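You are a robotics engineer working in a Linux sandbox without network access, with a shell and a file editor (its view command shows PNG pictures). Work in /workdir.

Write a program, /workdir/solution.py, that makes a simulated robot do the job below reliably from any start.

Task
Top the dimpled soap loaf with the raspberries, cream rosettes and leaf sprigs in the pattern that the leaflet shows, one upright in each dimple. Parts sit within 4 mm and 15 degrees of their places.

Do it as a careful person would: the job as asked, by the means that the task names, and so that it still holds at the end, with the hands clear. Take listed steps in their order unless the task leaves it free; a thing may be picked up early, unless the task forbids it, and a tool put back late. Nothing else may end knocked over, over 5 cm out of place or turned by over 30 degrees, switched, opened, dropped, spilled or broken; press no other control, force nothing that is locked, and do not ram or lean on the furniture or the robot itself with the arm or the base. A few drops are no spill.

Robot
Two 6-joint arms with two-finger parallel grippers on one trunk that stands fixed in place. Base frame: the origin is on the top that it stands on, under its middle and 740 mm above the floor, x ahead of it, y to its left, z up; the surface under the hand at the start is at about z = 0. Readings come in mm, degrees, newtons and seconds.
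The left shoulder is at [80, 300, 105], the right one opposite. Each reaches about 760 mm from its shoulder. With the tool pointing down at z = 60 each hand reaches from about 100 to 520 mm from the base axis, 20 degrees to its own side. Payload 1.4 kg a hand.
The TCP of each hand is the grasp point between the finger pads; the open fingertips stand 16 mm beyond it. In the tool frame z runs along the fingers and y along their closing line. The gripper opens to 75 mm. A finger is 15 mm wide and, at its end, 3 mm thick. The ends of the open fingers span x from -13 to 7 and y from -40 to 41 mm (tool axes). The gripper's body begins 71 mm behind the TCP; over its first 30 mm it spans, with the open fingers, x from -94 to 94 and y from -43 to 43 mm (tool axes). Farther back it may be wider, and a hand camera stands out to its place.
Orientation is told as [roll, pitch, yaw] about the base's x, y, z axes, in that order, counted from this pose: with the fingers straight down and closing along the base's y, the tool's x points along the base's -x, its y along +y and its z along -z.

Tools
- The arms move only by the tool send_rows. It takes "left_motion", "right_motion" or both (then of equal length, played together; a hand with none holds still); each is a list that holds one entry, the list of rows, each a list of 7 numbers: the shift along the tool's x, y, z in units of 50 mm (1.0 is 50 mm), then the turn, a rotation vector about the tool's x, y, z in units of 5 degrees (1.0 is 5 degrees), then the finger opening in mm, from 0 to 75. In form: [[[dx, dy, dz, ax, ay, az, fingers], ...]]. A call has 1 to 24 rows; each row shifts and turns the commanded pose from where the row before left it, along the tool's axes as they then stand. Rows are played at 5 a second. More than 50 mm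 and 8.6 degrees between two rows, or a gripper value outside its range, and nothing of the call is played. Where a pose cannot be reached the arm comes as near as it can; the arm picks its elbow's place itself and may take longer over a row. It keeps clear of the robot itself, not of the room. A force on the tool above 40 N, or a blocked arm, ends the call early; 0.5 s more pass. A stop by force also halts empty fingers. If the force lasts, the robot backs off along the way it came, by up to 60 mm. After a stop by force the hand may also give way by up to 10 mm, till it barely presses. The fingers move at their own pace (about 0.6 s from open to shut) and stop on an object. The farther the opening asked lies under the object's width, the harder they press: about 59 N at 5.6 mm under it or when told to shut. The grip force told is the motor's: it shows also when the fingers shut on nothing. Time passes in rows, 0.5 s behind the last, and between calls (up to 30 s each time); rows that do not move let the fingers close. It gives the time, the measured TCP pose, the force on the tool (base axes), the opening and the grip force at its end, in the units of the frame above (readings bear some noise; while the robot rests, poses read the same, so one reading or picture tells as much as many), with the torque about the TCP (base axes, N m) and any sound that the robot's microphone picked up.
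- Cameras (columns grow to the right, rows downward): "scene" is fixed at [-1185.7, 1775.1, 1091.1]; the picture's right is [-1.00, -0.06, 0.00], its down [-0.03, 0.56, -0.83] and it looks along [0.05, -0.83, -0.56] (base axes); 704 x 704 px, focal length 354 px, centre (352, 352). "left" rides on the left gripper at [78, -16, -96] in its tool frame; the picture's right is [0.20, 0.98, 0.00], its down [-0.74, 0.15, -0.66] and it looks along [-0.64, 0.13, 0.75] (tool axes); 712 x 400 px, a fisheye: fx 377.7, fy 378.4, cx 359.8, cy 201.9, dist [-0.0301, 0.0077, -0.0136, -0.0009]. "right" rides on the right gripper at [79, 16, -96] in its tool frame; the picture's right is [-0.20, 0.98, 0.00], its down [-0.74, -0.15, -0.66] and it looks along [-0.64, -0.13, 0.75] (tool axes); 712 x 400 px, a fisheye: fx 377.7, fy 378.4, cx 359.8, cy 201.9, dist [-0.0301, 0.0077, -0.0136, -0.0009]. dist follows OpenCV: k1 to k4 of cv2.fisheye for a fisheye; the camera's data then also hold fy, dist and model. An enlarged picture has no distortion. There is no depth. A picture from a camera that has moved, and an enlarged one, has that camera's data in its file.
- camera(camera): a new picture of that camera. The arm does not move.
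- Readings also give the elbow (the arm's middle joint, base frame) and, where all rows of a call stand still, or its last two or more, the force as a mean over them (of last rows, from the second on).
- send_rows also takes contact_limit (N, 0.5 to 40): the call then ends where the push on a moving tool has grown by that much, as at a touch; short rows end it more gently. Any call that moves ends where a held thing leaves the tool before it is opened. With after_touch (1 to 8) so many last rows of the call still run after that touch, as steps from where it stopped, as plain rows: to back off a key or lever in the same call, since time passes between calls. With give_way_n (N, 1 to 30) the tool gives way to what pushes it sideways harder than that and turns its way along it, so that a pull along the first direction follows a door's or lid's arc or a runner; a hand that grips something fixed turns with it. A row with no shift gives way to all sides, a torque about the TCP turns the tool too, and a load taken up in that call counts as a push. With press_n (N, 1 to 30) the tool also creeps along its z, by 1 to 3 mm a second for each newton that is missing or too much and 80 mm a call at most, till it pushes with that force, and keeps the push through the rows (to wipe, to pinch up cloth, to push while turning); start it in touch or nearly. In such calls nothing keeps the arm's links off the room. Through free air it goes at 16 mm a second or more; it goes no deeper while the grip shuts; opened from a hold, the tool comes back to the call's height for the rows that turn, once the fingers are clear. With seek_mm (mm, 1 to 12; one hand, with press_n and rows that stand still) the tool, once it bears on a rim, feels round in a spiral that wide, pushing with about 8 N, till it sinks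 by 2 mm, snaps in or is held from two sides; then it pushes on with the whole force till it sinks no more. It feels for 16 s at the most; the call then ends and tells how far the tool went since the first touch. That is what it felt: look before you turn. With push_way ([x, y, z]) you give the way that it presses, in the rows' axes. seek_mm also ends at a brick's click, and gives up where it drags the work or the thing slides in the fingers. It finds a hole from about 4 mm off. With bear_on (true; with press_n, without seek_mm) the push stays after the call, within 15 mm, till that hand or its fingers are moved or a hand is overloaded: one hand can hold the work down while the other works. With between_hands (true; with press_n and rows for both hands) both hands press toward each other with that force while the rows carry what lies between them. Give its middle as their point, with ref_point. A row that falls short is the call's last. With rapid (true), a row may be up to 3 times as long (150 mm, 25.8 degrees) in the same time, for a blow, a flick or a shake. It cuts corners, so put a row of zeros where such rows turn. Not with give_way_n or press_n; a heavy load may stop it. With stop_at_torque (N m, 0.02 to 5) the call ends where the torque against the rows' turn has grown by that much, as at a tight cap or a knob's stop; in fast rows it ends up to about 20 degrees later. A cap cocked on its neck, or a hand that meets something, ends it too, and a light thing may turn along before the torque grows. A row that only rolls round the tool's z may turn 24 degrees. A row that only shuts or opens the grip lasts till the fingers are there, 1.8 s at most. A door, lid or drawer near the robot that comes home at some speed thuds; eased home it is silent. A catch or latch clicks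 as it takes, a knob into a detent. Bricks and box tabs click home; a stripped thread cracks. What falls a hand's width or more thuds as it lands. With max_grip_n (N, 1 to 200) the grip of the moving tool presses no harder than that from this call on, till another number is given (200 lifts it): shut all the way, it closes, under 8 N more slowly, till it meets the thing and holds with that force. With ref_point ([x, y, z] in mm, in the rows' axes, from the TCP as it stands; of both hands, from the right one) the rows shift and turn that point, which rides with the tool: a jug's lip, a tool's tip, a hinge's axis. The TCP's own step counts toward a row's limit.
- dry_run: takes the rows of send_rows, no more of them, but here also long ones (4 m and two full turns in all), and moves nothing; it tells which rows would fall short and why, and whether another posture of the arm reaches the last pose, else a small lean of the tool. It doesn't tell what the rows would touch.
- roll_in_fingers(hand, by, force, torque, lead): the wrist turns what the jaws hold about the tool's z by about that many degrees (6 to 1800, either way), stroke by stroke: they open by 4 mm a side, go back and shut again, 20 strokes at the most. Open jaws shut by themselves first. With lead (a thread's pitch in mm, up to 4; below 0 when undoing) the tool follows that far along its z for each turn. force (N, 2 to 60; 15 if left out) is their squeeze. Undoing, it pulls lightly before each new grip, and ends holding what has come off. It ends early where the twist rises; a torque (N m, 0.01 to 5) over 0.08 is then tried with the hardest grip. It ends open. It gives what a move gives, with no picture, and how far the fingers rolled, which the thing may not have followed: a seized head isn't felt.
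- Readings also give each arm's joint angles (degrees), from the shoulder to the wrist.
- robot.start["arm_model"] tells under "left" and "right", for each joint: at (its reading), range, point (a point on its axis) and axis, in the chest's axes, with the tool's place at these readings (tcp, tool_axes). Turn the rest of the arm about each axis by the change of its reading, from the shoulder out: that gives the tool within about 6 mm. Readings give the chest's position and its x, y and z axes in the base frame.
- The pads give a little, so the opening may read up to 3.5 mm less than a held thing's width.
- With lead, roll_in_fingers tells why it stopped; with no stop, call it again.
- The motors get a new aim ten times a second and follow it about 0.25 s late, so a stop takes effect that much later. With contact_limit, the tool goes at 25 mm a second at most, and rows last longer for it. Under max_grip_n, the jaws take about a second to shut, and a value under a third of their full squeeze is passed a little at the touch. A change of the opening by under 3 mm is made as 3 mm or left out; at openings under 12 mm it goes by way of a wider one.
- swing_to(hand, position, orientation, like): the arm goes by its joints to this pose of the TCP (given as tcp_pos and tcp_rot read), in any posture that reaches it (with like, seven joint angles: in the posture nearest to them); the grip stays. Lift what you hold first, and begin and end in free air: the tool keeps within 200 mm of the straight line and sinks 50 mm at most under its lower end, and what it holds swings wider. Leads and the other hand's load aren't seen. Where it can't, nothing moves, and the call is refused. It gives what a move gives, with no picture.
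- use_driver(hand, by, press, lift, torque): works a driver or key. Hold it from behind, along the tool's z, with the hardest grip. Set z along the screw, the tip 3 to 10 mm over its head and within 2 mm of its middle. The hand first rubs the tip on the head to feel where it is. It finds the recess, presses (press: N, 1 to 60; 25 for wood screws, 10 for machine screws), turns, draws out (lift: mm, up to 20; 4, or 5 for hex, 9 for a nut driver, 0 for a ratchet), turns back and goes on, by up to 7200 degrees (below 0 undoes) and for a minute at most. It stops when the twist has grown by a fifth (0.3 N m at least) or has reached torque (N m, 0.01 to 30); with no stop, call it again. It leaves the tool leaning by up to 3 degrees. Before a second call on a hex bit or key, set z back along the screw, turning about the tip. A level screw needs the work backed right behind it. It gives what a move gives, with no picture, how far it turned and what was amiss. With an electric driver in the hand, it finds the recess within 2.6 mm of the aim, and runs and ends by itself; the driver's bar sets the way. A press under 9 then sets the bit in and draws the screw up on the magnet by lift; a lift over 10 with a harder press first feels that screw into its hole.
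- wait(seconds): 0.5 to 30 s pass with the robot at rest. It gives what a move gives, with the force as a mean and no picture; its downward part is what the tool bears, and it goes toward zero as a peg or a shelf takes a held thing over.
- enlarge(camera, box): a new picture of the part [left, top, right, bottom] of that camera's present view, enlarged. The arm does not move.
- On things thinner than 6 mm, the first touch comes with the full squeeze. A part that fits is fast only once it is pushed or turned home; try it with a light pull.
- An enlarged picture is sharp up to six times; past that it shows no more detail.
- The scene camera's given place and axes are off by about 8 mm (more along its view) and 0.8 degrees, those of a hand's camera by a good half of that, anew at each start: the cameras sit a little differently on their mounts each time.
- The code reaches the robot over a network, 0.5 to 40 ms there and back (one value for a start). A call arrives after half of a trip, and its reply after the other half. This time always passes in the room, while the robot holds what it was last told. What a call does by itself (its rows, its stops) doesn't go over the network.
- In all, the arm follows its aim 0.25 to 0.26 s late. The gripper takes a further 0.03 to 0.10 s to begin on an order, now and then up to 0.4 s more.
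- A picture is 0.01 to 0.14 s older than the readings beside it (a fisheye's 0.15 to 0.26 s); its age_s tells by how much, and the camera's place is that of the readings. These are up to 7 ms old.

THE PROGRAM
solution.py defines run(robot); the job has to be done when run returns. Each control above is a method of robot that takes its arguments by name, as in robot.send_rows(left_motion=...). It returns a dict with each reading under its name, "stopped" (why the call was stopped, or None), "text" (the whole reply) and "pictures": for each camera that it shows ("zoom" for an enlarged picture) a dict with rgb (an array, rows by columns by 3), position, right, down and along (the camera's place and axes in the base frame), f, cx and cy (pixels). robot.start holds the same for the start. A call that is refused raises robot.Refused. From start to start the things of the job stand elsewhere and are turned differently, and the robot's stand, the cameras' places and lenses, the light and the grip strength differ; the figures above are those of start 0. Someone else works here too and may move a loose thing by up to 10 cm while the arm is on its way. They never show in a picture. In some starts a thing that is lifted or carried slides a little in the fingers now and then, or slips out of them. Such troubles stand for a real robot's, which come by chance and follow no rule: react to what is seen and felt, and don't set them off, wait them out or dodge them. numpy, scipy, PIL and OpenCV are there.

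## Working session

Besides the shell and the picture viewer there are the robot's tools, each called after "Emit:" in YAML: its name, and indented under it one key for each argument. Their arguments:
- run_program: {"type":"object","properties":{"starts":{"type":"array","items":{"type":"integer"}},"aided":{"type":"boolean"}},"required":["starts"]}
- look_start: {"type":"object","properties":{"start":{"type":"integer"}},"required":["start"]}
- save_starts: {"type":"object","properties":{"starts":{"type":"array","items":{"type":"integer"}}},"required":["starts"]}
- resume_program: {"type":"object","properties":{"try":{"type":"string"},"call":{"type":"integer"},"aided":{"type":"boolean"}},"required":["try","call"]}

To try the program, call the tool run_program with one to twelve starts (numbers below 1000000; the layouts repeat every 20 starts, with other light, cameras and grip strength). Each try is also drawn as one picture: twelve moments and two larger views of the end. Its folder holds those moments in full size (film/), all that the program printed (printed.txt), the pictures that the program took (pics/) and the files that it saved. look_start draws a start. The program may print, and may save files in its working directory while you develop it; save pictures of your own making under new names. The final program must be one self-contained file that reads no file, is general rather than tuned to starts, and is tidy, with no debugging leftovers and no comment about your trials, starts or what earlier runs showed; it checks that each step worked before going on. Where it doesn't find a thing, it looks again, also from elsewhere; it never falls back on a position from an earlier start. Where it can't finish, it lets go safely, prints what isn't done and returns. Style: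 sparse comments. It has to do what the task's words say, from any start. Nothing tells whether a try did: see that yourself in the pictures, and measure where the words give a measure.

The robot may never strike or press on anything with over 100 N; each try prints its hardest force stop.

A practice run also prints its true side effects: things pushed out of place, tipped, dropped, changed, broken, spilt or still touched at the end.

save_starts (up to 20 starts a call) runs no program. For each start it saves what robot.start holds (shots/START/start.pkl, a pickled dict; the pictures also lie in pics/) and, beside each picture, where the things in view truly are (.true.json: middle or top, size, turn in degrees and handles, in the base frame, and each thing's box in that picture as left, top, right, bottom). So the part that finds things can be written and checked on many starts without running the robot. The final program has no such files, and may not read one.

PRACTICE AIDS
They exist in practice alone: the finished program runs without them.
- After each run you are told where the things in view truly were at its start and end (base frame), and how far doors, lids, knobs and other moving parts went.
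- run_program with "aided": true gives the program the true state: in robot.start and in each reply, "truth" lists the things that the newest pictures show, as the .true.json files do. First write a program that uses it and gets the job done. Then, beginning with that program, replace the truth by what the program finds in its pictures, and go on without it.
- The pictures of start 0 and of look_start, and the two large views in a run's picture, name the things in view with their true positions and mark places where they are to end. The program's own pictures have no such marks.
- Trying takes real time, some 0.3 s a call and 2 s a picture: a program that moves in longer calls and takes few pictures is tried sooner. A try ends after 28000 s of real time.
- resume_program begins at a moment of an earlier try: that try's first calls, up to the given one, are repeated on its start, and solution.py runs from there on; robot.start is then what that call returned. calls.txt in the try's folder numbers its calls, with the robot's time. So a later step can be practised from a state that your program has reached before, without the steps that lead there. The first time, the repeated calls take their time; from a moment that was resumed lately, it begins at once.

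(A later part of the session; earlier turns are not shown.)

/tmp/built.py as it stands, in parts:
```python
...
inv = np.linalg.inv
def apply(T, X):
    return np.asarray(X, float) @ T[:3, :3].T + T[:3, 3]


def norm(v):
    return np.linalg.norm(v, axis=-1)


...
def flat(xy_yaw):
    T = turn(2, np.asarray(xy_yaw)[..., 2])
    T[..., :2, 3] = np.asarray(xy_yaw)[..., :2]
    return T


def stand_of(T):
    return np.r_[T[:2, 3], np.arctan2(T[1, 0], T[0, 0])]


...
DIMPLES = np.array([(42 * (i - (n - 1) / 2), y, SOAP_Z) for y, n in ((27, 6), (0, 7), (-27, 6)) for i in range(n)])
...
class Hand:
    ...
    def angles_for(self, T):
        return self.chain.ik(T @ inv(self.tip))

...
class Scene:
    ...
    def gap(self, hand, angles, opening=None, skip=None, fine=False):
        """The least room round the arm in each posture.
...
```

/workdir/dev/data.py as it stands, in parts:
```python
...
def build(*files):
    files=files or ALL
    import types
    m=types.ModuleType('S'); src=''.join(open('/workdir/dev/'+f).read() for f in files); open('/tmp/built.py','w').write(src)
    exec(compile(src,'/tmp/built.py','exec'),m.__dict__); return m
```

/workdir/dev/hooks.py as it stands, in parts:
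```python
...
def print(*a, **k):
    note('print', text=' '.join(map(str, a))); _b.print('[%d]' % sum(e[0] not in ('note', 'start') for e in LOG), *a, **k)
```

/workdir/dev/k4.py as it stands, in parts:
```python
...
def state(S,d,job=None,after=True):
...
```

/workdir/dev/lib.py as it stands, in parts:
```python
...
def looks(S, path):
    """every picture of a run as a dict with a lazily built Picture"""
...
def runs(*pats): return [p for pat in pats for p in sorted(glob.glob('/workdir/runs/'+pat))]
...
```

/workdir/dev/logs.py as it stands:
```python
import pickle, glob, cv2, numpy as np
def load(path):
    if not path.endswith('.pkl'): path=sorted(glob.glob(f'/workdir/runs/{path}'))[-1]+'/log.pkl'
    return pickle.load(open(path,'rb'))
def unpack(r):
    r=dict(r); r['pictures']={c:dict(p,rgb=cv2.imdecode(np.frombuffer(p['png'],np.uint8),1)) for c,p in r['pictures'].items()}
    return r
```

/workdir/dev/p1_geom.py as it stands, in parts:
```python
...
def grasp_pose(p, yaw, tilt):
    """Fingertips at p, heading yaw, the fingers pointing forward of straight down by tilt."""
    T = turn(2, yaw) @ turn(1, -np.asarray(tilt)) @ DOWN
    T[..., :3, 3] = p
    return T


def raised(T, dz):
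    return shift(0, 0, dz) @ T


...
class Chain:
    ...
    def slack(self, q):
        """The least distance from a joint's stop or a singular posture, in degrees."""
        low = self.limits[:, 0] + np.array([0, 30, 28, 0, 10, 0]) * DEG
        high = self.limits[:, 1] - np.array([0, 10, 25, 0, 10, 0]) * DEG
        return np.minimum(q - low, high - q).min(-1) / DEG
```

Emit:
run_program:
  starts: [72,73,74,75,76,77,78,79,80,81,82,83]
  aided: true

```text
start 72: the program ran to its end; ended at 1403 s after 793 calls; force stops 0; side effects: none; picture: runs/020_start72/film.png
truly, at the start (base frame, mm): dimpled soap loaf middle [274.0, -98.0, 44.0], turned -93.0 degrees; raspberry embed middle [276.0, 231.0, 14.0], turned -90.0 degrees; raspberry embed middle [364.0, 126.0, 14.0], turned -159.0 degrees; raspberry embed middle [276.0, 139.0, 14.0], turned 4.0 degrees; raspberry embed middle [268.0, 190.0, 14.0], turned -12.0 degrees; raspberry embed middle [322.0, 185.0, 14.0], turned 98.0 degrees; raspberry embed middle [322.0, 139.0, 14.0], turned 145.0 degrees; raspberry embed middle [368.0, 231.0, 14.0], turned -168.0 degrees; raspberry embed middle [368.0, 185.0, 14.0], turned -121.0 degrees; cream rosette middle [273.0, -349.0, 15.0], turned -90.0 degrees; cream rosette middle [290.0, -394.0, 15.0], turned 12.0 degrees; cream rosette middle [273.0, -441.0, 15.0], turned 4.0 degrees; cream rosette middle [319.0, -349.0, 15.0], turned 51.0 degrees; cream rosette middle [363.0, -447.0, 15.0], turned 30.0 degrees; cream rosette middle [319.0, -441.0, 15.0], turned 145.0 degrees; leaf sprig middle [365.0, -349.0, 17.0], turned -90.0 degrees
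truly, at the end (base frame, mm): dimpled soap loaf middle [274.0, -98.0, 44.0], turned -93.0 degrees; raspberry embed middle [244.0, -160.0, 83.0], turned 178.0 degrees; raspberry embed middle [279.0, 29.0, 83.0], turned -154.0 degrees; raspberry embed middle [269.0, -223.0, 83.0], turned -29.0 degrees; raspberry embed middle [298.0, -161.0, 83.0], turned -32.0 degrees; raspberry embed middle [271.0, -139.0, 83.0], turned 53.0 degrees; raspberry embed middle [275.0, -55.0, 83.0], turned 117.0 degrees; raspberry embed middle [251.0, -34.0, 83.0], turned 180.0 degrees; raspberry embed middle [303.0, -35.0, 83.0], turned -160.0 degrees; cream rosette middle [307.0, 6.0, 84.0], turned -33.0 degrees; cream rosette middle [278.0, -15.0, 84.0], turned 68.0 degrees; cream rosette middle [248.0, -76.0, 84.0], turned 67.0 degrees; cream rosette middle [300.0, -121.0, 84.0], turned -47.0 degrees; cream rosette middle [241.0, -202.0, 84.0], turned 76.0 degrees; cream rosette middle [270.0, -182.0, 84.0], turned -163.0 degrees; leaf sprig middle [251.0, 9.0, 86.0], turned -72.0 degrees
[217] forced tip R 38
[235] a raspberry doesn't look as expected
[393] forced tip W 39
[545] forced tip L 10
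[581] unseat 15 W suspect
[724] unseat 15 W suspect
[793] real 2679 s, cpu 143 s, 3732 entries

start 73: the program ran to its end; ended at 1390 s after 725 calls; force stops 0; side effects: none; picture: runs/020_start73/film.png
truly, at the start (base frame, mm): dimpled soap loaf middle [227.0, 2.0, 44.0], turned 146.0 degrees; raspberry embed middle [226.0, 331.0, 14.0], turned -90.0 degrees; raspberry embed middle [226.0, 285.0, 14.0], turned -43.0 degrees; raspberry embed middle [226.0, 239.0, 14.0], turned 4.0 degrees; raspberry embed middle [272.0, 331.0, 14.0], turned 51.0 degrees; raspberry embed middle [272.0, 285.0, 14.0], turned 98.0 degrees; raspberry embed middle [272.0, 239.0, 14.0], turned 145.0 degrees; raspberry embed middle [318.0, 331.0, 14.0], turned -168.0 degrees; raspberry embed middle [318.0, 268.0, 14.0], turned -62.0 degrees; cream rosette middle [223.0, -249.0, 15.0], turned -90.0 degrees; cream rosette middle [223.0, -295.0, 15.0], turned -43.0 degrees; cream rosette middle [223.0, -341.0, 15.0], turned 4.0 degrees; cream rosette middle [269.0, -249.0, 15.0], turned 51.0 degrees; cream rosette middle [269.0, -295.0, 15.0], turned 98.0 degrees; cream rosette middle [269.0, -341.0, 15.0], turned 145.0 degrees; leaf sprig middle [315.0, -249.0, 17.0], turned -90.0 degrees
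truly, at the end (base frame, mm): dimpled soap loaf middle [227.0, 2.0, 44.0], turned 146.0 degrees; raspberry embed middle [265.0, -54.0, 83.0], turned 179.0 degrees; raspberry embed middle [333.0, -70.0, 83.0], turned -103.0 degrees; raspberry embed middle [261.0, -21.0, 83.0], turned -35.0 degrees; raspberry embed middle [294.0, -10.0, 83.0], turned -68.0 degrees; raspberry embed middle [160.0, 15.0, 83.0], turned 14.0 degrees; raspberry embed middle [192.0, 26.0, 83.0], turned 96.0 degrees; raspberry embed middle [190.0, 60.0, 83.0], turned 83.0 degrees; raspberry embed middle [121.0, 73.0, 83.0], turned -141.0 degrees; cream rosette middle [156.0, 48.0, 84.0], turned 36.0 degrees; cream rosette middle [153.0, 82.0, 84.0], turned 32.0 degrees; cream rosette middle [259.0, 13.0, 84.0], turned 117.0 degrees; cream rosette middle [193.0, -8.0, 84.0], turned 71.0 degrees; cream rosette middle [290.0, -119.0, 9.0], turned 100.0 degrees; cream rosette middle [296.0, -45.0, 84.0], turned -152.0 degrees; leaf sprig middle [227.0, 2.0, 86.0], turned -41.0 degrees
[112] forced tip R 25
[313] the right hand was stopped: stopped in row 5 (right hand): the held thing left the tool; the commanded pose is now the measured one
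[355] forced tip W 37
[367] unseat 11 W suspect
[450] the right hand was stopped: stopped in row 15 (right hand): the held thing left the tool; the commanded pose is now the measured one
[499] forced tip W 36
[646] unseat 7 W suspect
[706] no part can be brought to its dimple
[712] no part can be brought to its dimple
[718] no part can be brought to its dimple
[725] Not topped: dimples 1
[725] real 2772 s, cpu 248 s, 3113 entries

start 74: the program ran to its end; ended at 1218 s after 692 calls; force stops 0; side effects: none; picture: runs/020_start74/film.png
truly, at the start (base frame, mm): dimpled soap loaf middle [228.0, 61.0, 44.0], turned -84.0 degrees; raspberry embed middle [226.0, 381.0, 14.0], turned -90.0 degrees; raspberry embed middle [213.0, 324.0, 14.0], turned -4.0 degrees; raspberry embed middle [226.0, 289.0, 14.0], turned 4.0 degrees; raspberry embed middle [272.0, 381.0, 14.0], turned 51.0 degrees; raspberry embed middle [272.0, 335.0, 14.0], turned 98.0 degrees; raspberry embed middle [272.0, 289.0, 14.0], turned 145.0 degrees; raspberry embed middle [318.0, 381.0, 14.0], turned -168.0 degrees; raspberry embed middle [318.0, 335.0, 14.0], turned -121.0 degrees; cream rosette middle [223.0, -199.0, 15.0], turned -90.0 degrees; cream rosette middle [223.0, -245.0, 15.0], turned -43.0 degrees; cream rosette middle [223.0, -291.0, 15.0], turned 4.0 degrees; cream rosette middle [269.0, -199.0, 15.0], turned 51.0 degrees; cream rosette middle [269.0, -245.0, 15.0], turned 98.0 degrees; cream rosette middle [269.0, -291.0, 15.0], turned 145.0 degrees; leaf sprig middle [315.0, -199.0, 17.0], turned -90.0 degrees
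truly, at the end (base frame, mm): dimpled soap loaf middle [228.0, 61.0, 44.0], turned -84.0 degrees; raspberry embed middle [260.0, 1.0, 83.0], turned -146.0 degrees; raspberry embed middle [242.0, -64.0, 83.0], turned -136.0 degrees; raspberry embed middle [207.0, -5.0, 83.0], turned -28.0 degrees; raspberry embed middle [216.0, 184.0, 83.0], turned 73.0 degrees; raspberry embed middle [225.0, 102.0, 83.0], turned 36.0 degrees; raspberry embed middle [234.0, 19.0, 83.0], turned 88.0 degrees; raspberry embed middle [250.0, 126.0, 83.0], turned 168.0 degrees; raspberry embed middle [196.0, 120.0, 83.0], turned -145.0 degrees; cream rosette middle [199.0, 78.0, 84.0], turned -104.0 degrees; cream rosette middle [219.0, 144.0, 84.0], turned -6.0 degrees; cream rosette middle [243.0, 168.0, 84.0], turned -69.0 degrees; cream rosette middle [212.0, -47.0, 84.0], turned 44.0 degrees; cream rosette middle [237.0, -24.0, 84.0], turned 150.0 degrees; cream rosette middle [256.0, 42.0, 84.0], turned 174.0 degrees; leaf sprig middle [228.0, 60.0, 86.0], turned -47.0 degrees
[204] forced tip R -58
[217] unseat 4 R suspect
[332] forced tip W 26
[498] forced tip L 23
[622] unseat 18 W suspect
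[692] real 2398 s, cpu 129 s, 3390 entries

start 75: the program ran to its end; ended at 1748 s after 986 calls; force stops 0; side effects: none; picture: runs/020_start75/film.png
truly, at the start (base frame, mm): dimpled soap loaf middle [312.0, -60.0, 44.0], turned -76.0 degrees; raspberry embed middle [276.0, 281.0, 14.0], turned -90.0 degrees; raspberry embed middle [276.0, 235.0, 14.0], turned -43.0 degrees; raspberry embed middle [276.0, 189.0, 14.0], turned 4.0 degrees; raspberry embed middle [322.0, 281.0, 14.0], turned 51.0 degrees; raspberry embed middle [322.0, 235.0, 14.0], turned 98.0 degrees; raspberry embed middle [322.0, 189.0, 14.0], turned 145.0 degrees; raspberry embed middle [369.0, 182.0, 14.0], turned -103.0 degrees; raspberry embed middle [368.0, 235.0, 14.0], turned -121.0 degrees; cream rosette middle [273.0, -299.0, 15.0], turned -90.0 degrees; cream rosette middle [273.0, -345.0, 15.0], turned -43.0 degrees; cream rosette middle [273.0, -391.0, 15.0], turned 4.0 degrees; cream rosette middle [319.0, -299.0, 15.0], turned 51.0 degrees; cream rosette middle [319.0, -345.0, 15.0], turned 98.0 degrees; cream rosette middle [319.0, -391.0, 15.0], turned 145.0 degrees; leaf sprig middle [365.0, -299.0, 17.0], turned -90.0 degrees
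truly, at the end (base frame, mm): dimpled soap loaf middle [312.0, -60.0, 44.0], turned -76.0 degrees; raspberry embed middle [270.0, -5.0, 83.0], turned -73.0 degrees; raspberry embed middle [303.0, -126.0, 83.0], turned -136.0 degrees; raspberry embed middle [345.0, -181.0, 83.0], turned -3.0 degrees; raspberry embed middle [353.0, -113.0, 83.0], turned 32.0 degrees; raspberry embed middle [323.0, -99.0, 83.0], turned 56.0 degrees; raspberry embed middle [302.0, -18.0, 83.0], turned 116.0 degrees; raspberry embed middle [281.0, 64.0, 83.0], turned -46.0 degrees; raspberry embed middle [322.0, 8.0, 83.0], turned -99.0 degrees; cream rosette middle [312.0, 49.0, 84.0], turned -73.0 degrees; cream rosette middle [292.0, 23.0, 84.0], turned 18.0 degrees; cream rosette middle [281.0, -46.0, 84.0], turned 60.0 degrees; cream rosette middle [333.0, -141.0, 84.0], turned 128.0 degrees; cream rosette middle [312.0, -168.0, 84.0], turned 177.0 degrees; leaf sprig middle [260.0, 34.0, 86.0], turned -62.0 degrees; leaf sprig middle [334.0, -33.0, 86.0], turned -19.0 degrees
[98] a raspberry doesn't look as expected
[286] forced tip R 39
[386] forced tip W 35
[425] forced tip W 41
[585] unseat 0 W suspect
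[594] unseat 11 W suspect
[604] unseat 12 R suspect
[614] unseat 15 W suspect
[986] real 3309 s, cpu 169 s, 4259 entries

start 76: the program ran to its end; ended at 1327 s after 743 calls; force stops 0; side effects: none; picture: runs/020_start76/film.png
truly, at the start (base frame, mm): dimpled soap loaf middle [256.0, -9.0, 44.0], turned -72.0 degrees; raspberry embed middle [234.0, 317.0, 14.0], turned -90.0 degrees; raspberry embed middle [234.0, 271.0, 14.0], turned -43.0 degrees; raspberry embed middle [233.0, 225.0, 14.0], turned 4.0 degrees; raspberry embed middle [280.0, 316.0, 14.0], turned 51.0 degrees; raspberry embed middle [330.0, 226.0, 14.0], turned 136.0 degrees; raspberry embed middle [279.0, 224.0, 14.0], turned 145.0 degrees; raspberry embed middle [326.0, 316.0, 14.0], turned -168.0 degrees; raspberry embed middle [326.0, 270.0, 14.0], turned -121.0 degrees; cream rosette middle [223.0, -249.0, 15.0], turned -90.0 degrees; cream rosette middle [223.0, -295.0, 15.0], turned -43.0 degrees; cream rosette middle [223.0, -341.0, 15.0], turned 4.0 degrees; cream rosette middle [269.0, -249.0, 15.0], turned 51.0 degrees; cream rosette middle [286.0, -298.0, 15.0], turned -173.0 degrees; cream rosette middle [355.0, -250.0, 15.0], turned -117.0 degrees; leaf sprig middle [315.0, -249.0, 17.0], turned -90.0 degrees
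truly, at the end (base frame, mm): dimpled soap loaf middle [256.0, -9.0, 44.0], turned -72.0 degrees; raspberry embed middle [296.0, -127.0, 83.0], turned 173.0 degrees; raspberry embed middle [249.0, -78.0, 83.0], turned 16.0 degrees; raspberry embed middle [301.0, -60.0, 83.0], turned 14.0 degrees; raspberry embed middle [268.0, -47.0, 83.0], turned 0.0 degrees; raspberry embed middle [216.0, 111.0, 83.0], turned 105.0 degrees; raspberry embed middle [212.0, 43.0, 83.0], turned 176.0 degrees; raspberry embed middle [242.0, 33.0, 83.0], turned 131.0 degrees; raspberry embed middle [263.0, 60.0, 83.0], turned -104.0 degrees; cream rosette middle [223.0, 3.0, 84.0], turned -76.0 degrees; cream rosette middle [249.0, 100.0, 84.0], turned 42.0 degrees; cream rosette middle [229.0, 70.0, 84.0], turned 82.0 degrees; cream rosette middle [282.0, -88.0, 84.0], turned -152.0 degrees; cream rosette middle [263.0, -116.0, 84.0], turned 9.0 degrees; leaf sprig middle [255.0, -9.0, 86.0], turned -53.0 degrees; leaf sprig middle [197.0, 82.0, 86.0], turned -120.0 degrees
[135] forced tip R 24
[142] a raspberry doesn't look as expected
[305] forced tip W 29
[411] forced tip W 35
[566] unseat 0 W suspect
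[575] unseat 9 L suspect
[657] the right hand was stopped: stopped in row 13 (right hand): the held thing left the tool; the commanded pose is now the measured one
[743] real 2573 s, cpu 141 s, 3285 entries

start 77: the program ran to its end; ended at 987 s after 568 calls; force stops 0; side effects: none; picture: runs/020_start77/film.png
truly, at the start (base frame, mm): dimpled soap loaf middle [258.0, -6.0, 44.0], turned -80.0 degrees; raspberry embed middle [226.0, 331.0, 14.0], turned -90.0 degrees; raspberry embed middle [226.0, 285.0, 14.0], turned -43.0 degrees; raspberry embed middle [226.0, 239.0, 14.0], turned 4.0 degrees; raspberry embed middle [272.0, 331.0, 14.0], turned 51.0 degrees; raspberry embed middle [272.0, 285.0, 14.0], turned 98.0 degrees; raspberry embed middle [272.0, 239.0, 14.0], turned 145.0 degrees; raspberry embed middle [318.0, 331.0, 14.0], turned -168.0 degrees; raspberry embed middle [325.0, 291.0, 14.0], turned 147.0 degrees; cream rosette middle [223.0, -249.0, 15.0], turned -90.0 degrees; cream rosette middle [223.0, -295.0, 15.0], turned -43.0 degrees; cream rosette middle [223.0, -341.0, 15.0], turned 4.0 degrees; cream rosette middle [269.0, -249.0, 15.0], turned 51.0 degrees; cream rosette middle [269.0, -295.0, 15.0], turned 98.0 degrees; cream rosette middle [269.0, -341.0, 15.0], turned 145.0 degrees; leaf sprig middle [315.0, -249.0, 17.0], turned -90.0 degrees
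truly, at the end (base frame, mm): dimpled soap loaf middle [258.0, -6.0, 44.0], turned -80.0 degrees; raspberry embed middle [241.0, -73.0, 83.0], turned 86.0 degrees; raspberry embed middle [249.0, 37.0, 83.0], turned -11.0 degrees; raspberry embed middle [264.0, -46.0, 83.0], turned 43.0 degrees; raspberry embed middle [218.0, 51.0, 83.0], turned 164.0 degrees; raspberry embed middle [272.0, 62.0, 83.0], turned 139.0 degrees; raspberry embed middle [234.0, 119.0, 83.0], turned 109.0 degrees; cream rosette middle [227.0, 9.0, 84.0], turned -66.0 degrees; cream rosette middle [265.0, 102.0, 84.0], turned 48.0 degrees; cream rosette middle [242.0, 77.0, 84.0], turned 98.0 degrees; cream rosette middle [250.0, -114.0, 84.0], turned 61.0 degrees; leaf sprig middle [280.0, 21.0, 86.0], turned -45.0 degrees; leaf sprig middle [212.0, 92.0, 86.0], turned 134.0 degrees; leaf sprig middle [234.0, -32.0, 86.0], turned -74.0 degrees; leaf sprig middle [259.0, -5.0, 86.0], turned 159.0 degrees; rosette tray middle [292.0, -295.0, 6.0], turned -90.0 degrees
[159] forced tip R 34
[359] forced tip W 29
[485] forced tip L 27
[568] real 1934 s, cpu 91 s, 2222 entries

start 78: the program ran to its end; ended at 1081 s after 615 calls; force stops 0; side effects: none; picture: runs/020_start78/film.png
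truly, at the start (base frame, mm): dimpled soap loaf middle [209.0, 46.0, 44.0], turned -67.0 degrees; raspberry embed middle [262.0, 279.0, 14.0], turned 107.0 degrees; raspberry embed middle [214.0, 372.0, 14.0], turned 55.0 degrees; raspberry embed middle [217.0, 326.0, 14.0], turned 102.0 degrees; raspberry embed middle [221.0, 280.0, 14.0], turned 149.0 degrees; raspberry embed middle [260.0, 375.0, 14.0], turned -164.0 degrees; raspberry embed middle [263.0, 329.0, 14.0], turned -117.0 degrees; cream rosette middle [302.0, -298.0, 15.0], turned 89.0 degrees; cream rosette middle [219.0, -245.0, 15.0], turned 98.0 degrees; cream rosette middle [219.0, -291.0, 15.0], turned 145.0 degrees; leaf sprig middle [265.0, -199.0, 17.0], turned -90.0 degrees; leaf sprig middle [265.0, -245.0, 17.0], turned -43.0 degrees; leaf sprig middle [265.0, -291.0, 17.0], turned 4.0 degrees; leaf sprig middle [311.0, -199.0, 17.0], turned 51.0 degrees; leaf sprig middle [311.0, -245.0, 17.0], turned 98.0 degrees; rosette tray middle [242.0, -245.0, 6.0], turned -90.0 degrees
truly, at the end (base frame, mm): dimpled soap loaf middle [209.0, 46.0, 44.0], turned -67.0 degrees; raspberry embed middle [159.0, 163.0, 83.0], turned 144.0 degrees; raspberry embed middle [224.0, 9.0, 83.0], turned 52.0 degrees; raspberry embed middle [257.0, 0.0, 83.0], turned -7.0 degrees; raspberry embed middle [257.0, -68.0, 83.0], turned 9.0 degrees; raspberry embed middle [208.0, -23.0, 83.0], turned -19.0 degrees; raspberry embed middle [193.0, 84.0, 83.0], turned 116.0 degrees; raspberry embed middle [160.0, 94.0, 83.0], turned -119.0 degrees; cream rosette middle [192.0, 154.0, 84.0], turned -42.0 degrees; cream rosette middle [224.0, -61.0, 84.0], turned 7.0 degrees; cream rosette middle [241.0, -32.0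, 84.0], turned 157.0 degrees; cream rosette middle [242.0, 38.0, 84.0], turned 62.0 degrees; cream rosette middle [175.0, 55.0, 84.0], turned 103.0 degrees; cream rosette middle [176.0, 123.0, 84.0], turned -110.0 degrees; leaf sprig middle [208.0, 46.0, 86.0], turned -49.0 degrees; leaf sprig middle [226.0, 75.0, 86.0], turned -10.0 degrees
[95] a raspberry doesn't look as expected
[254] forced tip R 16
[364] forced tip W 34
[552] unseat 15 W suspect
[597] forced tip W 19
[615] real 2191 s, cpu 113 s, 2703 entries

start 79: the program ran to its end; ended at 1355 s after 779 calls; force stops 0; side effects: none; picture: runs/020_start79/film.png
truly, at the start (base frame, mm): dimpled soap loaf middle [277.0, 1.0, 44.0], turned 107.0 degrees; raspberry embed middle [226.0, 331.0, 14.0], turned -90.0 degrees; raspberry embed middle [226.0, 285.0, 14.0], turned -43.0 degrees; raspberry embed middle [272.0, 331.0, 14.0], turned 51.0 degrees; raspberry embed middle [312.0, 229.0, 14.0], turned 5.0 degrees; raspberry embed middle [272.0, 239.0, 14.0], turned 145.0 degrees; raspberry embed middle [318.0, 331.0, 14.0], turned -168.0 degrees; raspberry embed middle [318.0, 285.0, 14.0], turned -121.0 degrees; cream rosette middle [223.0, -249.0, 15.0], turned -90.0 degrees; cream rosette middle [355.0, -353.0, 15.0], turned -152.0 degrees; cream rosette middle [223.0, -341.0, 15.0], turned 4.0 degrees; cream rosette middle [269.0, -249.0, 15.0], turned 51.0 degrees; cream rosette middle [269.0, -295.0, 15.0], turned 98.0 degrees; cream rosette middle [269.0, -341.0, 15.0], turned 145.0 degrees; leaf sprig middle [315.0, -249.0, 17.0], turned -90.0 degrees; leaf sprig middle [315.0, -295.0, 17.0], turned -43.0 degrees
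truly, at the end (base frame, mm): dimpled soap loaf middle [277.0, 1.0, 44.0], turned 107.0 degrees; raspberry embed middle [268.0, -68.0, 83.0], turned 51.0 degrees; raspberry embed middle [312.0, -121.0, 83.0], turned -127.0 degrees; raspberry embed middle [320.0, -51.0, 83.0], turned 2.0 degrees; raspberry embed middle [289.0, -38.0, 83.0], turned -14.0 degrees; raspberry embed middle [242.0, 120.0, 83.0], turned -45.0 degrees; raspberry embed middle [265.0, 41.0, 83.0], turned 104.0 degrees; raspberry embed middle [286.0, 68.0, 83.0], turned -173.0 degrees; raspberry embed middle [234.0, 53.0, 83.0], turned -119.0 degrees; cream rosette middle [253.0, 81.0, 84.0], turned -46.0 degrees; cream rosette middle [281.0, -108.0, 84.0], turned -67.0 degrees; cream rosette middle [274.0, 108.0, 84.0], turned 134.0 degrees; cream rosette middle [301.0, -80.0, 84.0], turned 81.0 degrees; cream rosette middle [245.0, 13.0, 84.0], turned 127.0 degrees; cream rosette middle [309.0, -12.0, 84.0], turned -164.0 degrees; leaf sprig middle [278.0, 0.0, 86.0], turned -79.0 degrees
[135] forced tip R 34
[257] a raspberry doesn't look as expected
[308] forced tip W 34
[416] forced tip W 42
[562] unseat 0 W suspect
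[572] unseat 1 R suspect
[581] unseat 18 W suspect
[779] real 2627 s, cpu 139 s, 3575 entries

start 80: the program ran to its end; ended at 1080 s after 639 calls; force stops 0; side effects: none; picture: runs/020_start80/film.png
truly, at the start (base frame, mm): dimpled soap loaf middle [247.0, -66.0, 44.0], turned 110.0 degrees; raspberry embed middle [322.0, 190.0, 14.0], turned -65.0 degrees; raspberry embed middle [226.0, 235.0, 14.0], turned -43.0 degrees; raspberry embed middle [226.0, 189.0, 14.0], turned 4.0 degrees; raspberry embed middle [272.0, 281.0, 14.0], turned 51.0 degrees; raspberry embed middle [272.0, 235.0, 14.0], turned 98.0 degrees; raspberry embed middle [272.0, 189.0, 14.0], turned 145.0 degrees; raspberry embed middle [318.0, 281.0, 14.0], turned -168.0 degrees; raspberry embed middle [318.0, 235.0, 14.0], turned -121.0 degrees; cream rosette middle [223.0, -299.0, 15.0], turned -90.0 degrees; cream rosette middle [223.0, -345.0, 15.0], turned -43.0 degrees; cream rosette middle [223.0, -391.0, 15.0], turned 4.0 degrees; cream rosette middle [269.0, -299.0, 15.0], turned 51.0 degrees; cream rosette middle [269.0, -345.0, 15.0], turned 98.0 degrees; cream rosette middle [269.0, -391.0, 15.0], turned 145.0 degrees; leaf sprig middle [317.0, -336.0, 17.0], turned -143.0 degrees
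truly, at the end (base frame, mm): dimpled soap loaf middle [247.0, -66.0, 44.0], turned 110.0 degrees; raspberry embed middle [204.0, 53.0, 83.0], turned -101.0 degrees; raspberry embed middle [294.0, -115.0, 83.0], turned -82.0 degrees; raspberry embed middle [292.0, -182.0, 83.0], turned -1.0 degrees; raspberry embed middle [243.0, -135.0, 83.0], turned -59.0 degrees; raspberry embed middle [262.0, -106.0, 83.0], turned 50.0 degrees; raspberry embed middle [201.0, -15.0, 83.0], turned 46.0 degrees; raspberry embed middle [232.0, -25.0, 83.0], turned 150.0 degrees; raspberry embed middle [249.0, 3.0, 83.0], turned -137.0 degrees; cream rosette middle [236.0, 42.0, 84.0], turned -10.0 degrees; cream rosette middle [217.0, 12.0, 84.0], turned 33.0 degrees; cream rosette middle [214.0, -56.0, 84.0], turned 63.0 degrees; cream rosette middle [280.0, -75.0, 84.0], turned 91.0 degrees; cream rosette middle [277.0, -144.0, 84.0], turned 154.0 degrees; cream rosette middle [258.0, -173.0, 84.0], turned -157.0 degrees; leaf sprig middle [186.0, 24.0, 86.0], turned -95.0 degrees
[121] a raspberry doesn't look as expected
[147] forced tip R 14
[389] forced tip W 33
[476] forced tip L 23
[578] unseat 15 W suspect
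[639] real 2215 s, cpu 111 s, 2723 entries

start 81: the program ran to its end; ended at 1248 s after 706 calls; force stops 0; side effects: none; picture: runs/020_start81/film.png
truly, at the start (base frame, mm): dimpled soap loaf middle [226.0, -19.0, 44.0], turned -139.0 degrees; raspberry embed middle [226.0, 331.0, 14.0], turned -90.0 degrees; raspberry embed middle [226.0, 285.0, 14.0], turned -43.0 degrees; raspberry embed middle [226.0, 239.0, 14.0], turned 4.0 degrees; raspberry embed middle [272.0, 331.0, 14.0], turned 51.0 degrees; raspberry embed middle [272.0, 285.0, 14.0], turned 98.0 degrees; raspberry embed middle [272.0, 239.0, 14.0], turned 145.0 degrees; raspberry embed middle [318.0, 331.0, 14.0], turned -168.0 degrees; raspberry embed middle [318.0, 285.0, 14.0], turned -121.0 degrees; cream rosette middle [223.0, -249.0, 15.0], turned -90.0 degrees; cream rosette middle [223.0, -295.0, 15.0], turned -43.0 degrees; cream rosette middle [223.0, -341.0, 15.0], turned 4.0 degrees; cream rosette middle [269.0, -249.0, 15.0], turned 51.0 degrees; cream rosette middle [269.0, -295.0, 15.0], turned 98.0 degrees; cream rosette middle [363.0, -356.0, 15.0], turned -58.0 degrees; leaf sprig middle [315.0, -249.0, 17.0], turned -90.0 degrees
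truly, at the end (base frame, mm): dimpled soap loaf middle [226.0, -19.0, 44.0], turned -139.0 degrees; raspberry embed middle [195.0, -80.0, 83.0], turned 178.0 degrees; raspberry embed middle [129.0, -102.0, 83.0], turned 112.0 degrees; raspberry embed middle [161.0, -39.0, 83.0], turned -40.0 degrees; raspberry embed middle [291.0, 3.0, 83.0], turned -10.0 degrees; raspberry embed middle [194.0, -45.0, 83.0], turned 56.0 degrees; raspberry embed middle [256.0, 9.0, 83.0], turned 99.0 degrees; raspberry embed middle [321.0, 63.0, 83.0], turned 149.0 degrees; raspberry embed middle [255.0, 44.0, 83.0], turned -166.0 degrees; cream rosette middle [323.0, 28.0, 84.0], turned -159.0 degrees; cream rosette middle [289.0, 35.0, 84.0], turned 47.0 degrees; cream rosette middle [225.0, 15.0, 84.0], turned 118.0 degrees; cream rosette middle [162.0, -73.0, 84.0], turned 111.0 degrees; cream rosette middle [129.0, -67.0, 84.0], turned 156.0 degrees; cream rosette middle [228.0, -54.0, 84.0], turned 111.0 degrees; leaf sprig middle [226.0, -20.0, 86.0], turned -32.0 degrees
[90] forced tip R 39
[338] forced tip W 37
[349] unseat 0 W suspect
[481] forced tip L 22
[591] unseat 6 R suspect
[706] real 2440 s, cpu 118 s, 2940 entries

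start 82: the program ran to its end; ended at 1204 s after 689 calls; force stops 0; side effects: none; picture: runs/020_start82/film.png
truly, at the start (base frame, mm): dimpled soap loaf middle [199.0, 92.0, 44.0], turned 84.0 degrees; raspberry embed middle [176.0, 431.0, 14.0], turned -90.0 degrees; raspberry embed middle [176.0, 385.0, 14.0], turned -43.0 degrees; raspberry embed middle [176.0, 339.0, 14.0], turned 4.0 degrees; raspberry embed middle [222.0, 431.0, 14.0], turned 51.0 degrees; raspberry embed middle [222.0, 385.0, 14.0], turned 98.0 degrees; raspberry embed middle [222.0, 339.0, 14.0], turned 145.0 degrees; raspberry embed middle [268.0, 431.0, 14.0], turned -168.0 degrees; raspberry embed middle [276.0, 333.0, 14.0], turned -150.0 degrees; cream rosette middle [173.0, -149.0, 15.0], turned -90.0 degrees; cream rosette middle [302.0, -254.0, 15.0], turned -165.0 degrees; cream rosette middle [173.0, -241.0, 15.0], turned 4.0 degrees; cream rosette middle [219.0, -149.0, 15.0], turned 51.0 degrees; cream rosette middle [219.0, -195.0, 15.0], turned 98.0 degrees; cream rosette middle [219.0, -241.0, 15.0], turned 145.0 degrees; leaf sprig middle [265.0, -149.0, 17.0], turned -90.0 degrees
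truly, at the end (base frame, mm): dimpled soap loaf middle [199.0, 92.0, 44.0], turned 84.0 degrees; raspberry embed middle [219.0, 28.0, 83.0], turned 171.0 degrees; raspberry embed middle [187.0, -33.0, 83.0], turned 178.0 degrees; raspberry embed middle [211.0, 218.0, 83.0], turned -77.0 degrees; raspberry embed middle [204.0, 133.0, 83.0], turned -40.0 degrees; raspberry embed middle [195.0, 51.0, 83.0], turned 7.0 degrees; raspberry embed middle [167.0, 32.0, 83.0], turned 123.0 degrees; raspberry embed middle [234.0, 152.0, 83.0], turned 136.0 degrees; raspberry embed middle [178.0, 158.0, 83.0], turned 176.0 degrees; cream rosette middle [238.0, 194.0, 84.0], turned -59.0 degrees; cream rosette middle [191.0, 8.0, 84.0], turned -57.0 degrees; cream rosette middle [162.0, -10.0, 84.0], turned 125.0 degrees; cream rosette middle [207.0, 176.0, 84.0], turned 25.0 degrees; cream rosette middle [223.0, 68.0, 84.0], turned 81.0 degrees; cream rosette middle [173.0, 115.0, 84.0], turned 159.0 degrees; leaf sprig middle [199.0, 93.0, 86.0], turned -60.0 degrees
[213] forced tip R 15
[302] the left hand was stopped: stopped in row 9 (left hand): the held thing left the tool; the commanded pose is now the measured one
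[502] forced tip L 29
[607] unseat 16 L suspect
[689] real 2379 s, cpu 115 s, 2876 entries

start 83: the program ran to its end; ended at 955 s after 568 calls; force stops 0; side effects: none; picture: runs/020_start83/film.png
truly, at the start (base frame, mm): dimpled soap loaf middle [312.0, 91.0, 44.0], turned -79.0 degrees; raspberry embed middle [271.0, 428.0, 14.0], turned -90.0 degrees; raspberry embed middle [271.0, 382.0, 14.0], turned -43.0 degrees; raspberry embed middle [272.0, 336.0, 14.0], turned 4.0 degrees; raspberry embed middle [317.0, 428.0, 14.0], turned 51.0 degrees; raspberry embed middle [360.0, 372.0, 14.0], turned -37.0 degrees; raspberry embed middle [318.0, 336.0, 14.0], turned 145.0 degrees; raspberry embed middle [363.0, 428.0, 14.0], turned -168.0 degrees; raspberry embed middle [357.0, 330.0, 14.0], turned 5.0 degrees; cream rosette middle [273.0, -149.0, 15.0], turned -90.0 degrees; cream rosette middle [273.0, -195.0, 15.0], turned -43.0 degrees; cream rosette middle [273.0, -241.0, 15.0], turned 4.0 degrees; cream rosette middle [319.0, -149.0, 15.0], turned 51.0 degrees; cream rosette middle [319.0, -195.0, 15.0], turned 98.0 degrees; cream rosette middle [319.0, -241.0, 15.0], turned 145.0 degrees; leaf sprig middle [365.0, -149.0, 17.0], turned -90.0 degrees
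truly, at the end (base frame, mm): dimpled soap loaf middle [249.0, 93.0, 44.0], turned -82.0 degrees; raspberry embed middle [283.0, 34.0, 83.0], turned -163.0 degrees; raspberry embed middle [229.0, 27.0, 83.0], turned -61.0 degrees; raspberry embed middle [264.0, -31.0, 83.0], turned -63.0 degrees; raspberry embed middle [244.0, 134.0, 83.0], turned -19.0 degrees; raspberry embed middle [269.0, 158.0, 83.0], turned -67.0 degrees; raspberry embed middle [254.0, 52.0, 83.0], turned 76.0 degrees; raspberry embed middle [233.0, 217.0, 83.0], turned 132.0 degrees; raspberry embed middle [215.0, 151.0, 83.0], turned -14.0 degrees; cream rosette middle [238.0, 176.0, 84.0], turned -32.0 degrees; cream rosette middle [218.0, 110.0, 84.0], turned -50.0 degrees; cream rosette middle [261.0, 200.0, 85.0], turned 55.0 degrees; cream rosette middle [235.0, -15.0, 84.0], turned 50.0 degrees; cream rosette middle [260.0, 9.0, 84.0], turned 131.0 degrees; cream rosette middle [279.0, 75.0, 85.0], turned 155.0 degrees; leaf sprig middle [249.0, 94.0, 86.0], turned -51.0 degrees
[26] new stand loaf [250.9  91.2   1.7]
[61] new stand card [458.3 132.9  -1.6]
[63] new stand tray1 [ 336.3 -200.2    1.6]
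[68] new stand tray0 [321.3 380.9  -0. ]
[277] forced tip W 18
[364] forced tip W 24
[477] forced tip L 21
[568] real 1952 s, cpu 97 s, 2497 entries
```

```bash
cd /workdir/dev; python n1.py '020*' | cut -c1-260; python k1.py ../runs/020_start73 | tail -32
```

```text
start72 rR6 lR1 lR14 lR8 lR10 lR4f lR17 lR12 rW18 rW11 rW3 rW15f[75@393] rW7 rW0 rL5 rL16 rL9 rL2 rL13f? rW15[97@701] rW15
start73 lR6f lR1 lR8 lR4 lR14 lR14 lR10 lR12 lR17 rW18 rW11f[12@355] lW11 rW15 rW3 rW7f[14@499] rL5? rL16? rL9 rL2? rL13? rW7
start74 lR6 lR1 lR14 lR8 lR10 lR4f[12@204] lR4 lR17 lR12 rW18f[16@332] rW11 rW3 rW15 rW7 rW0 rL5 rL16f[13@498] rL9 rL2 rL13? lW18
start75 lR4 rR6 lR1 lR14 lR8 lR10 lR17 lR12f[76@286] rW18 rW11[12@346] rW11[12@346] rW3 rW15f[15@386] rW7 rW0f[52@425] rL5 rL16 rL9 rL2 rL13 lR12 lR12 lW11 rW15 rW0
start76 lR6 lR1f lR14 lR14 lR8 lR4 lR10 lR17 lR12 rW18f rW11 rW3 rW15 rW7 rW0f[15@411] rL5 rL16 rL9[13@481] rL2? rL13? rW0 rL9
start77 lR6 lR1 lR14f lR8 lR10 lR4 lR17 lR12 rW18 rW11 rW3 rW15f[12@359] rW7 rW0 rL5 rL16 rL9f? rL2 rL13?
start78 lR6 lR1 lR14 lR8 lR4 lR10 lR17f lR12 rW18 rW11 rW3 rW15f[11@364] rW7 rW0 rL5? rL16 rL9 rL2? rL13? rW15f
start79 lR6 lR6 lR1f[12@135] lR14 lR8 lR10 lR4 lR17 lR12 rW18f[20@308] rW11 rW3 rW15 rW7 rW0f[14@416] rL5 rL16 rL9 rL2? rL13 rR1 lW18 rW0
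start80 rR6 lR1f lR14 lR8 lR8 lR4 lR10 lR17 lR12 rW18 rW11 rW3 rW15f[11@389] rW7 rW0 rL5 rL16f? rL9? rL2? rL13? rW15
start81 lR6f[70@90] lR14 lR1 lR8 lR17 lR10 lR4 lR12 rW11 rW3 rW18 rW0f[14@338] rW0 rW7 rW15 rL5? rL2f rL9 rL16? rL13? rR6
start82 lR6 lR1 lR14 lR8 lR10 lR4f lR17 lR12 lW18 lW11 rW3 rW15 rW7 rW0 lL5? rL16f? rL9 rL2? rL13? rL16?
start83 lR6 lR1 lR14 lR8 lR10 lR4 lR17 lR12 rW18f[11@277] lW11 rW3 rW15f[11@364] rW7 rW0 rL5? rL16? rL9f rL2? rL13?
112 >> forced tip R 25
313 >> the right hand was stopped: stopped in row 5 (right hand): the held th
338  examined W (222 -351 14) -> (222 -351 14) t0 y5 kept 4 true (224 -344 15) t0
355 >> forced tip W 37
367 >> unseat 11 W suspect
374  examined W (162 44 83) -> (161 45 83) t0 y-54 kept 3 true (156 49 86) t12
374 pick l W (161 45 83) t0 y-54 tilt -0
386   to (250 260 4)
450 >> the right hand was stopped: stopped in row 15 (right hand): the held t
463  examined W (293 -126 10) -> (291 -127 9) t101 y56 kept 4 true (290 -119 9) t100
499 >> forced tip W 36
646 >> unseat 7 W suspect
653  examined W (300 -53 83) -> (301 -52 83) t0 y-98 kept 3 true (297 -44 86) t14
653 pick r W (301 -52 83) t0 y-98 tilt 10
666   to (290 -260 4)
706 >> no part can be brought to its dimple
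712  examined W (291 -127 9) -> (292 -127 9) t101 y52 kept 3 true (290 -119 9) t100
712 >> no part can be brought to its dimple
718  examined W (292 -127 9) -> (291 -127 9) t101 y58 kept 3 true (290 -119 9) t100
718 >> no part can be brought to its dimple
724  examined W (291 -127 9) -> (292 -127 9) t101 y51 kept 3 true (290 -119 9) t100
725 >> Not topped: dimples 1
```

```bash
cd /workdir/dev; cat > z1.py <<'E'
"""the last truth seen for each dimple, after the last work near it"""
from lib import *
import sys
S=build(); KIND={'rasp':0,'crea':1,'leaf':2}
for path in runs(*sys.argv[1:]):
    L=load(path+'/log.pkl'); n=0; last={}; loaf=None; sc=None
    for t,kw,r in L:
        if t not in('note','start'): n+=1
        if t=='note' and kw=='looked': sc=r['scene']
        if t=='note' and kw in('pick','lowered','perched') and sc['loaf'] is not None:
            X=S.apply(S.inv(sc['loaf']),r['at'] if kw=='perched' else (r['T'] if kw=='pick' else r['G'])[:3,3])
            for i in list(last):
                if S.norm((S.DIMPLES[i]-X)[:2])<20: del last[i]
            skip=n+2
        if t in('camera','start'):
            for y in r.get('truth') or []:
                if y['name'].startswith('dimpled'): loaf=y
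            if loaf and sc and sc['loaf'] is not None:
                ty=loaf['yaw']*S.DEG; ty+=np.pi*np.round((S.stand_of(sc['loaf'])[2]-ty)/np.pi); W=S.flat((*loaf['centre'][:2],ty))
                for y in r.get('truth') or []:
                    if y['size'][0]<40 and y['name'][:4] in KIND and 70<y['centre'][2]<96:
                        o=S.apply(S.inv(W),y['centre'])-S.DIMPLES; i=int(S.norm(o[:,:2]).argmin())
                        last[i]=(KIND[y['name'][:4]],y['tilt'],S.norm(o[i,:2]),y['centre'][2],n)
    print(path[-11:],'unseen',[i for i in range(19) if i not in last],'odd',['%s%d t%d off%.1f z%d @%d'%('RWL'[v[0]],i,*v[1:]) for i,v in sorted(last.items()) if v[1]>2 or v[2]>3 or v[0]!=sc['pattern'][i]],'max off %.1f'%max(v[2] for v in last.values()))
E
python z1.py '019*' '020*'
```

```text
019_start60 unseen [2, 9, 13, 16] odd ['R6 t0 off3.2 z83 @548'] max off 3.2
019_start61 unseen [5, 13, 16] odd [] max off 2.0
019_start62 unseen [2, 13, 16] odd [] max off 2.3
019_start63 unseen [2, 5, 13, 16] odd [] max off 1.7
019_start64 unseen [13] odd [] max off 1.8
019_start65 unseen [] odd ['L13 t73 off7.0 z85 @592'] max off 7.0
019_start66 unseen [13] odd [] max off 2.6
019_start67 unseen [2, 13] odd [] max off 1.8
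019_start68 unseen [9, 13] odd [] max off 1.7
019_start69 unseen [2, 13] odd [] max off 2.5
019_start70 unseen [2, 13, 16] odd [] max off 2.0
019_start71 unseen [13] odd [] max off 1.7
020_start72 unseen [13] odd [] max off 2.0
020_start73 unseen [0, 2, 5, 13, 16] odd [] max off 2.3
020_start74 unseen [13] odd ['L16 t13 off0.5 z87 @570'] max off 2.6
020_start75 unseen [] odd [] max off 2.8
020_start76 unseen [2, 13] odd [] max off 2.3
020_start77 unseen [9, 13] odd ['W15 t12 off1.0 z85 @567'] max off 2.5
020_start78 unseen [2, 5, 13] odd [] max off 2.3
020_start79 unseen [2] odd [] max off 2.4
020_start80 unseen [2, 9, 13, 16] odd ['R6 t0 off3.1 z83 @638'] max off 3.1
020_start81 unseen [5, 13, 16] odd [] max off 1.9
020_start82 unseen [2, 5, 13, 16] odd [] max off 1.6
020_start83 unseen [2, 5, 13, 16] odd ['W15 t11 off1.0 z85 @567', 'W18 t11 off0.7 z85 @567'] max off 2.7
```

```bash
cd /workdir/dev; grep -n "OUTER\|INNER\|RIM_Z\|SOAP_Z\|FINGER" p1_geom.py p2_camera.py p3_track.py | head -12; python - <<'E'
from k4 import *
S=build(); D=looks(S,runs('020_start73')[0]); d=[x for x in D if x['n']<=724][-1]
job,hand,p=state(S,d); sc=job.scene
for h in job.hands: h.q=h.home
part=sc.loose[0]; print(S.apply(S.inv(sc.loaf.T),part.middle),S.stand_of(sc.loaf.T),S.stand_of(sc.card.T),S.OUTER)
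import itertools
for hand in job.hands:
  for tilt in (-40,-34,-28,-20,-10,0,10,20,28,34,40):
    yaws=np.arange(0,360,15)
    G=S.grasp_pose(part.middle-4*S.UP,yaws*S.DEG,tilt*S.DEG)
    A=hand.angles_for(np.array([S.raised(G,dz) for dz in (0,12,40,90)])); sl=hand.slack(A[:3]).min(0)
    room=sc.gap(hand,A,S.AJAR,part.middle,fine=True).min(0)
    print(hand.side[0],'%3d'%tilt,' '.join('   .' if s<2 else '%4.0f'%r for s,r in zip(sl,room)))
print('     ',' '.join('%4d'%y for y in yaws))
S.cv2.imwrite('../pics/v.png',np.vstack([(x['pic'](),x['rgb'])[1] for x in D if 718<x['n']<=724][:2])[...,::-1])
E
```

```text
p2_camera.py:6:FINGER = np.array([[0, -5.7, 5.9, 0, -3, 6.35, 2.76],
p2_camera.py:12:def finger_corners(opening, heights=FINGER[:, 0]):
p2_camera.py:14:    S = np.transpose([np.interp(-np.asarray(heights), -FINGER[:, 0], column) for column in FINGER.T])
p3_track.py:151:SOAP_Z, RIM_Z, DIMPLE_DEPTH = 77.0, 81.7, 4.0
p3_track.py:153:INNER, OUTER = np.array([157.2, 45.1]), np.array([166.0, 54.4])
p3_track.py:154:DIMPLES = np.array([(42 * (i - (n - 1) / 2), y, SOAP_Z) for y, n in ((27, 6), (0, 7), (-27, 6)) for i in range(n)])
p3_track.py:155:STARS = grid((-145, 145), (-33, 33), [SOAP_Z])
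p3_track.py:156:TRAY_Z, TRAY_RIM_Z = 4.0, 10.0
p3_track.py:214:    half, top = OUTER, RIM_Z
p3_track.py:218:        pieces = [*rectangle(INNER, eye, (SOAP_Z, RIM_Z), 3 * (YELLOW - PINK), (0.85, 0.85), -1),
p3_track.py:219:                  *rectangle(OUTER, eye, (RIM_Z, 0), 3 * YELLOW, (0.55, 1.0))]
p3_track.py:236:        return guess_rectangles(picture, free, np.minimum(pink - 0.15, 0.75 - pink) * 15, INNER, SOAP_Z)
[-119.4   66.3    9.2] [231.1  -4.7   2.5] [466.9 -48.8  -1.5] [ 166.0   54.4]
l -40    .    .    .  -55  -56    .    .    .    .    .    .    .   -8   -5    .    .    .    .    .    .    .    .    .    .
l -34    .    .    .  -54  -53    .    .    .    .    .    .    .   -8   -5    .    .    .    .    .    .    .    .    .    .
l -28    .    .    .  -48  -48    .    .    .    .    .    .    .  -11   -6    .    .    .    .    .    .    .    .    .    .
l -20    .    .    .  -42  -40    .    .    .    .    .    .    .  -14   -6    .    .    .    .    .    .    .    .    .    .
l -10    .    .    .  -37  -33    .    .    .    .    .    .    .  -17  -12    .    .    .    .    .    .    .    .    .    .
l   0    .    .    .  -28    .    .    .    .    .    .    .    .  -21  -17    .    .    .    .    .    .    .    .    .    .
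l  10  -21  -22    .    .    .    .    .    .    .    .    .    .    .    .    .  -15  -18  -17  -21  -24  -24  -24  -22  -21
l  20  -17  -17    .    .    .    .    .    .    .    .    .    .    .    .    .  -20  -20  -22  -27  -27  -27  -26  -22  -19
l  28  -14  -14    .    .    .    .    .    .    .    .    .    .    .    .    .  -26  -23  -28  -30  -30  -30  -27  -24  -18
l  34  -12  -10    .    .    .    .    .    .    .    .    .    .    .    .    .  -29  -27  -30  -39  -39  -39  -29  -25  -18
l  40   -9   -7    .    .    .    .    .    .    .    .    .    .    .    .    .  -33  -31  -33  -39  -54  -54  -32  -26  -18
r -40    .    .    .    .    .    .    .  -69  -69  -66  -35  -17    .    .    .    .    .    .   -8   -8  -10  -19  -25    .
r -34    .    .    .    .    .    .    .  -56  -56  -56  -35  -18    .    .    .    .    .    .   -4   -7  -13  -22  -25    .
r -28    .    .    .    .    .    .  -48  -46  -44  -44  -35  -18    .    .    .    .    .    .   -5   -8  -16  -20  -24  -31
r -20  -31  -34  -43  -42  -40  -43  -41  -40  -37  -41  -36  -18    .    .    .    .    .    .   -5  -12  -18  -21  -25  -28
r -10  -28  -35  -35  -37  -33  -37  -35  -33  -35  -30  -25  -21    .    .    .    .    .    .  -11  -17  -20  -22  -25  -26
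r   0  -28  -28  -28  -28  -28  -28  -28  -28  -24  -22  -22    .    .    .    .    .    .    .    .  -20  -22  -22  -22  -22
r  10  -21  -22  -21  -21  -21  -21  -22  -21  -21  -21  -24    .    .    .    .    .    .    .    .  -24  -24  -24  -22  -21
r  20  -17  -17  -17  -16  -15  -17  -17  -17  -18  -22    .    .    .    .    .    .    .    .    .    .  -27  -26  -22  -19
r  28  -14  -14  -13   -9   -8  -12  -14  -14  -17  -21    .    .    .    .    .    .    .    .    .    .  -30  -27  -24  -18
r  34  -12  -10   -8   -8   -6   -6  -10  -11  -15  -20    .    .    .    .    .    .    .    .    .    .  -39  -39  -25  -18
r  40   -9    .    .    .    0   -4   -8   -8  -13    .    .    .    .    .    .    .    .    .    .    .    .  -54  -26  -18
         0   15   30   45   60   75   90  105  120  135  150  165  180  195  210  225  240  255  270  285  300  315  330  345
```

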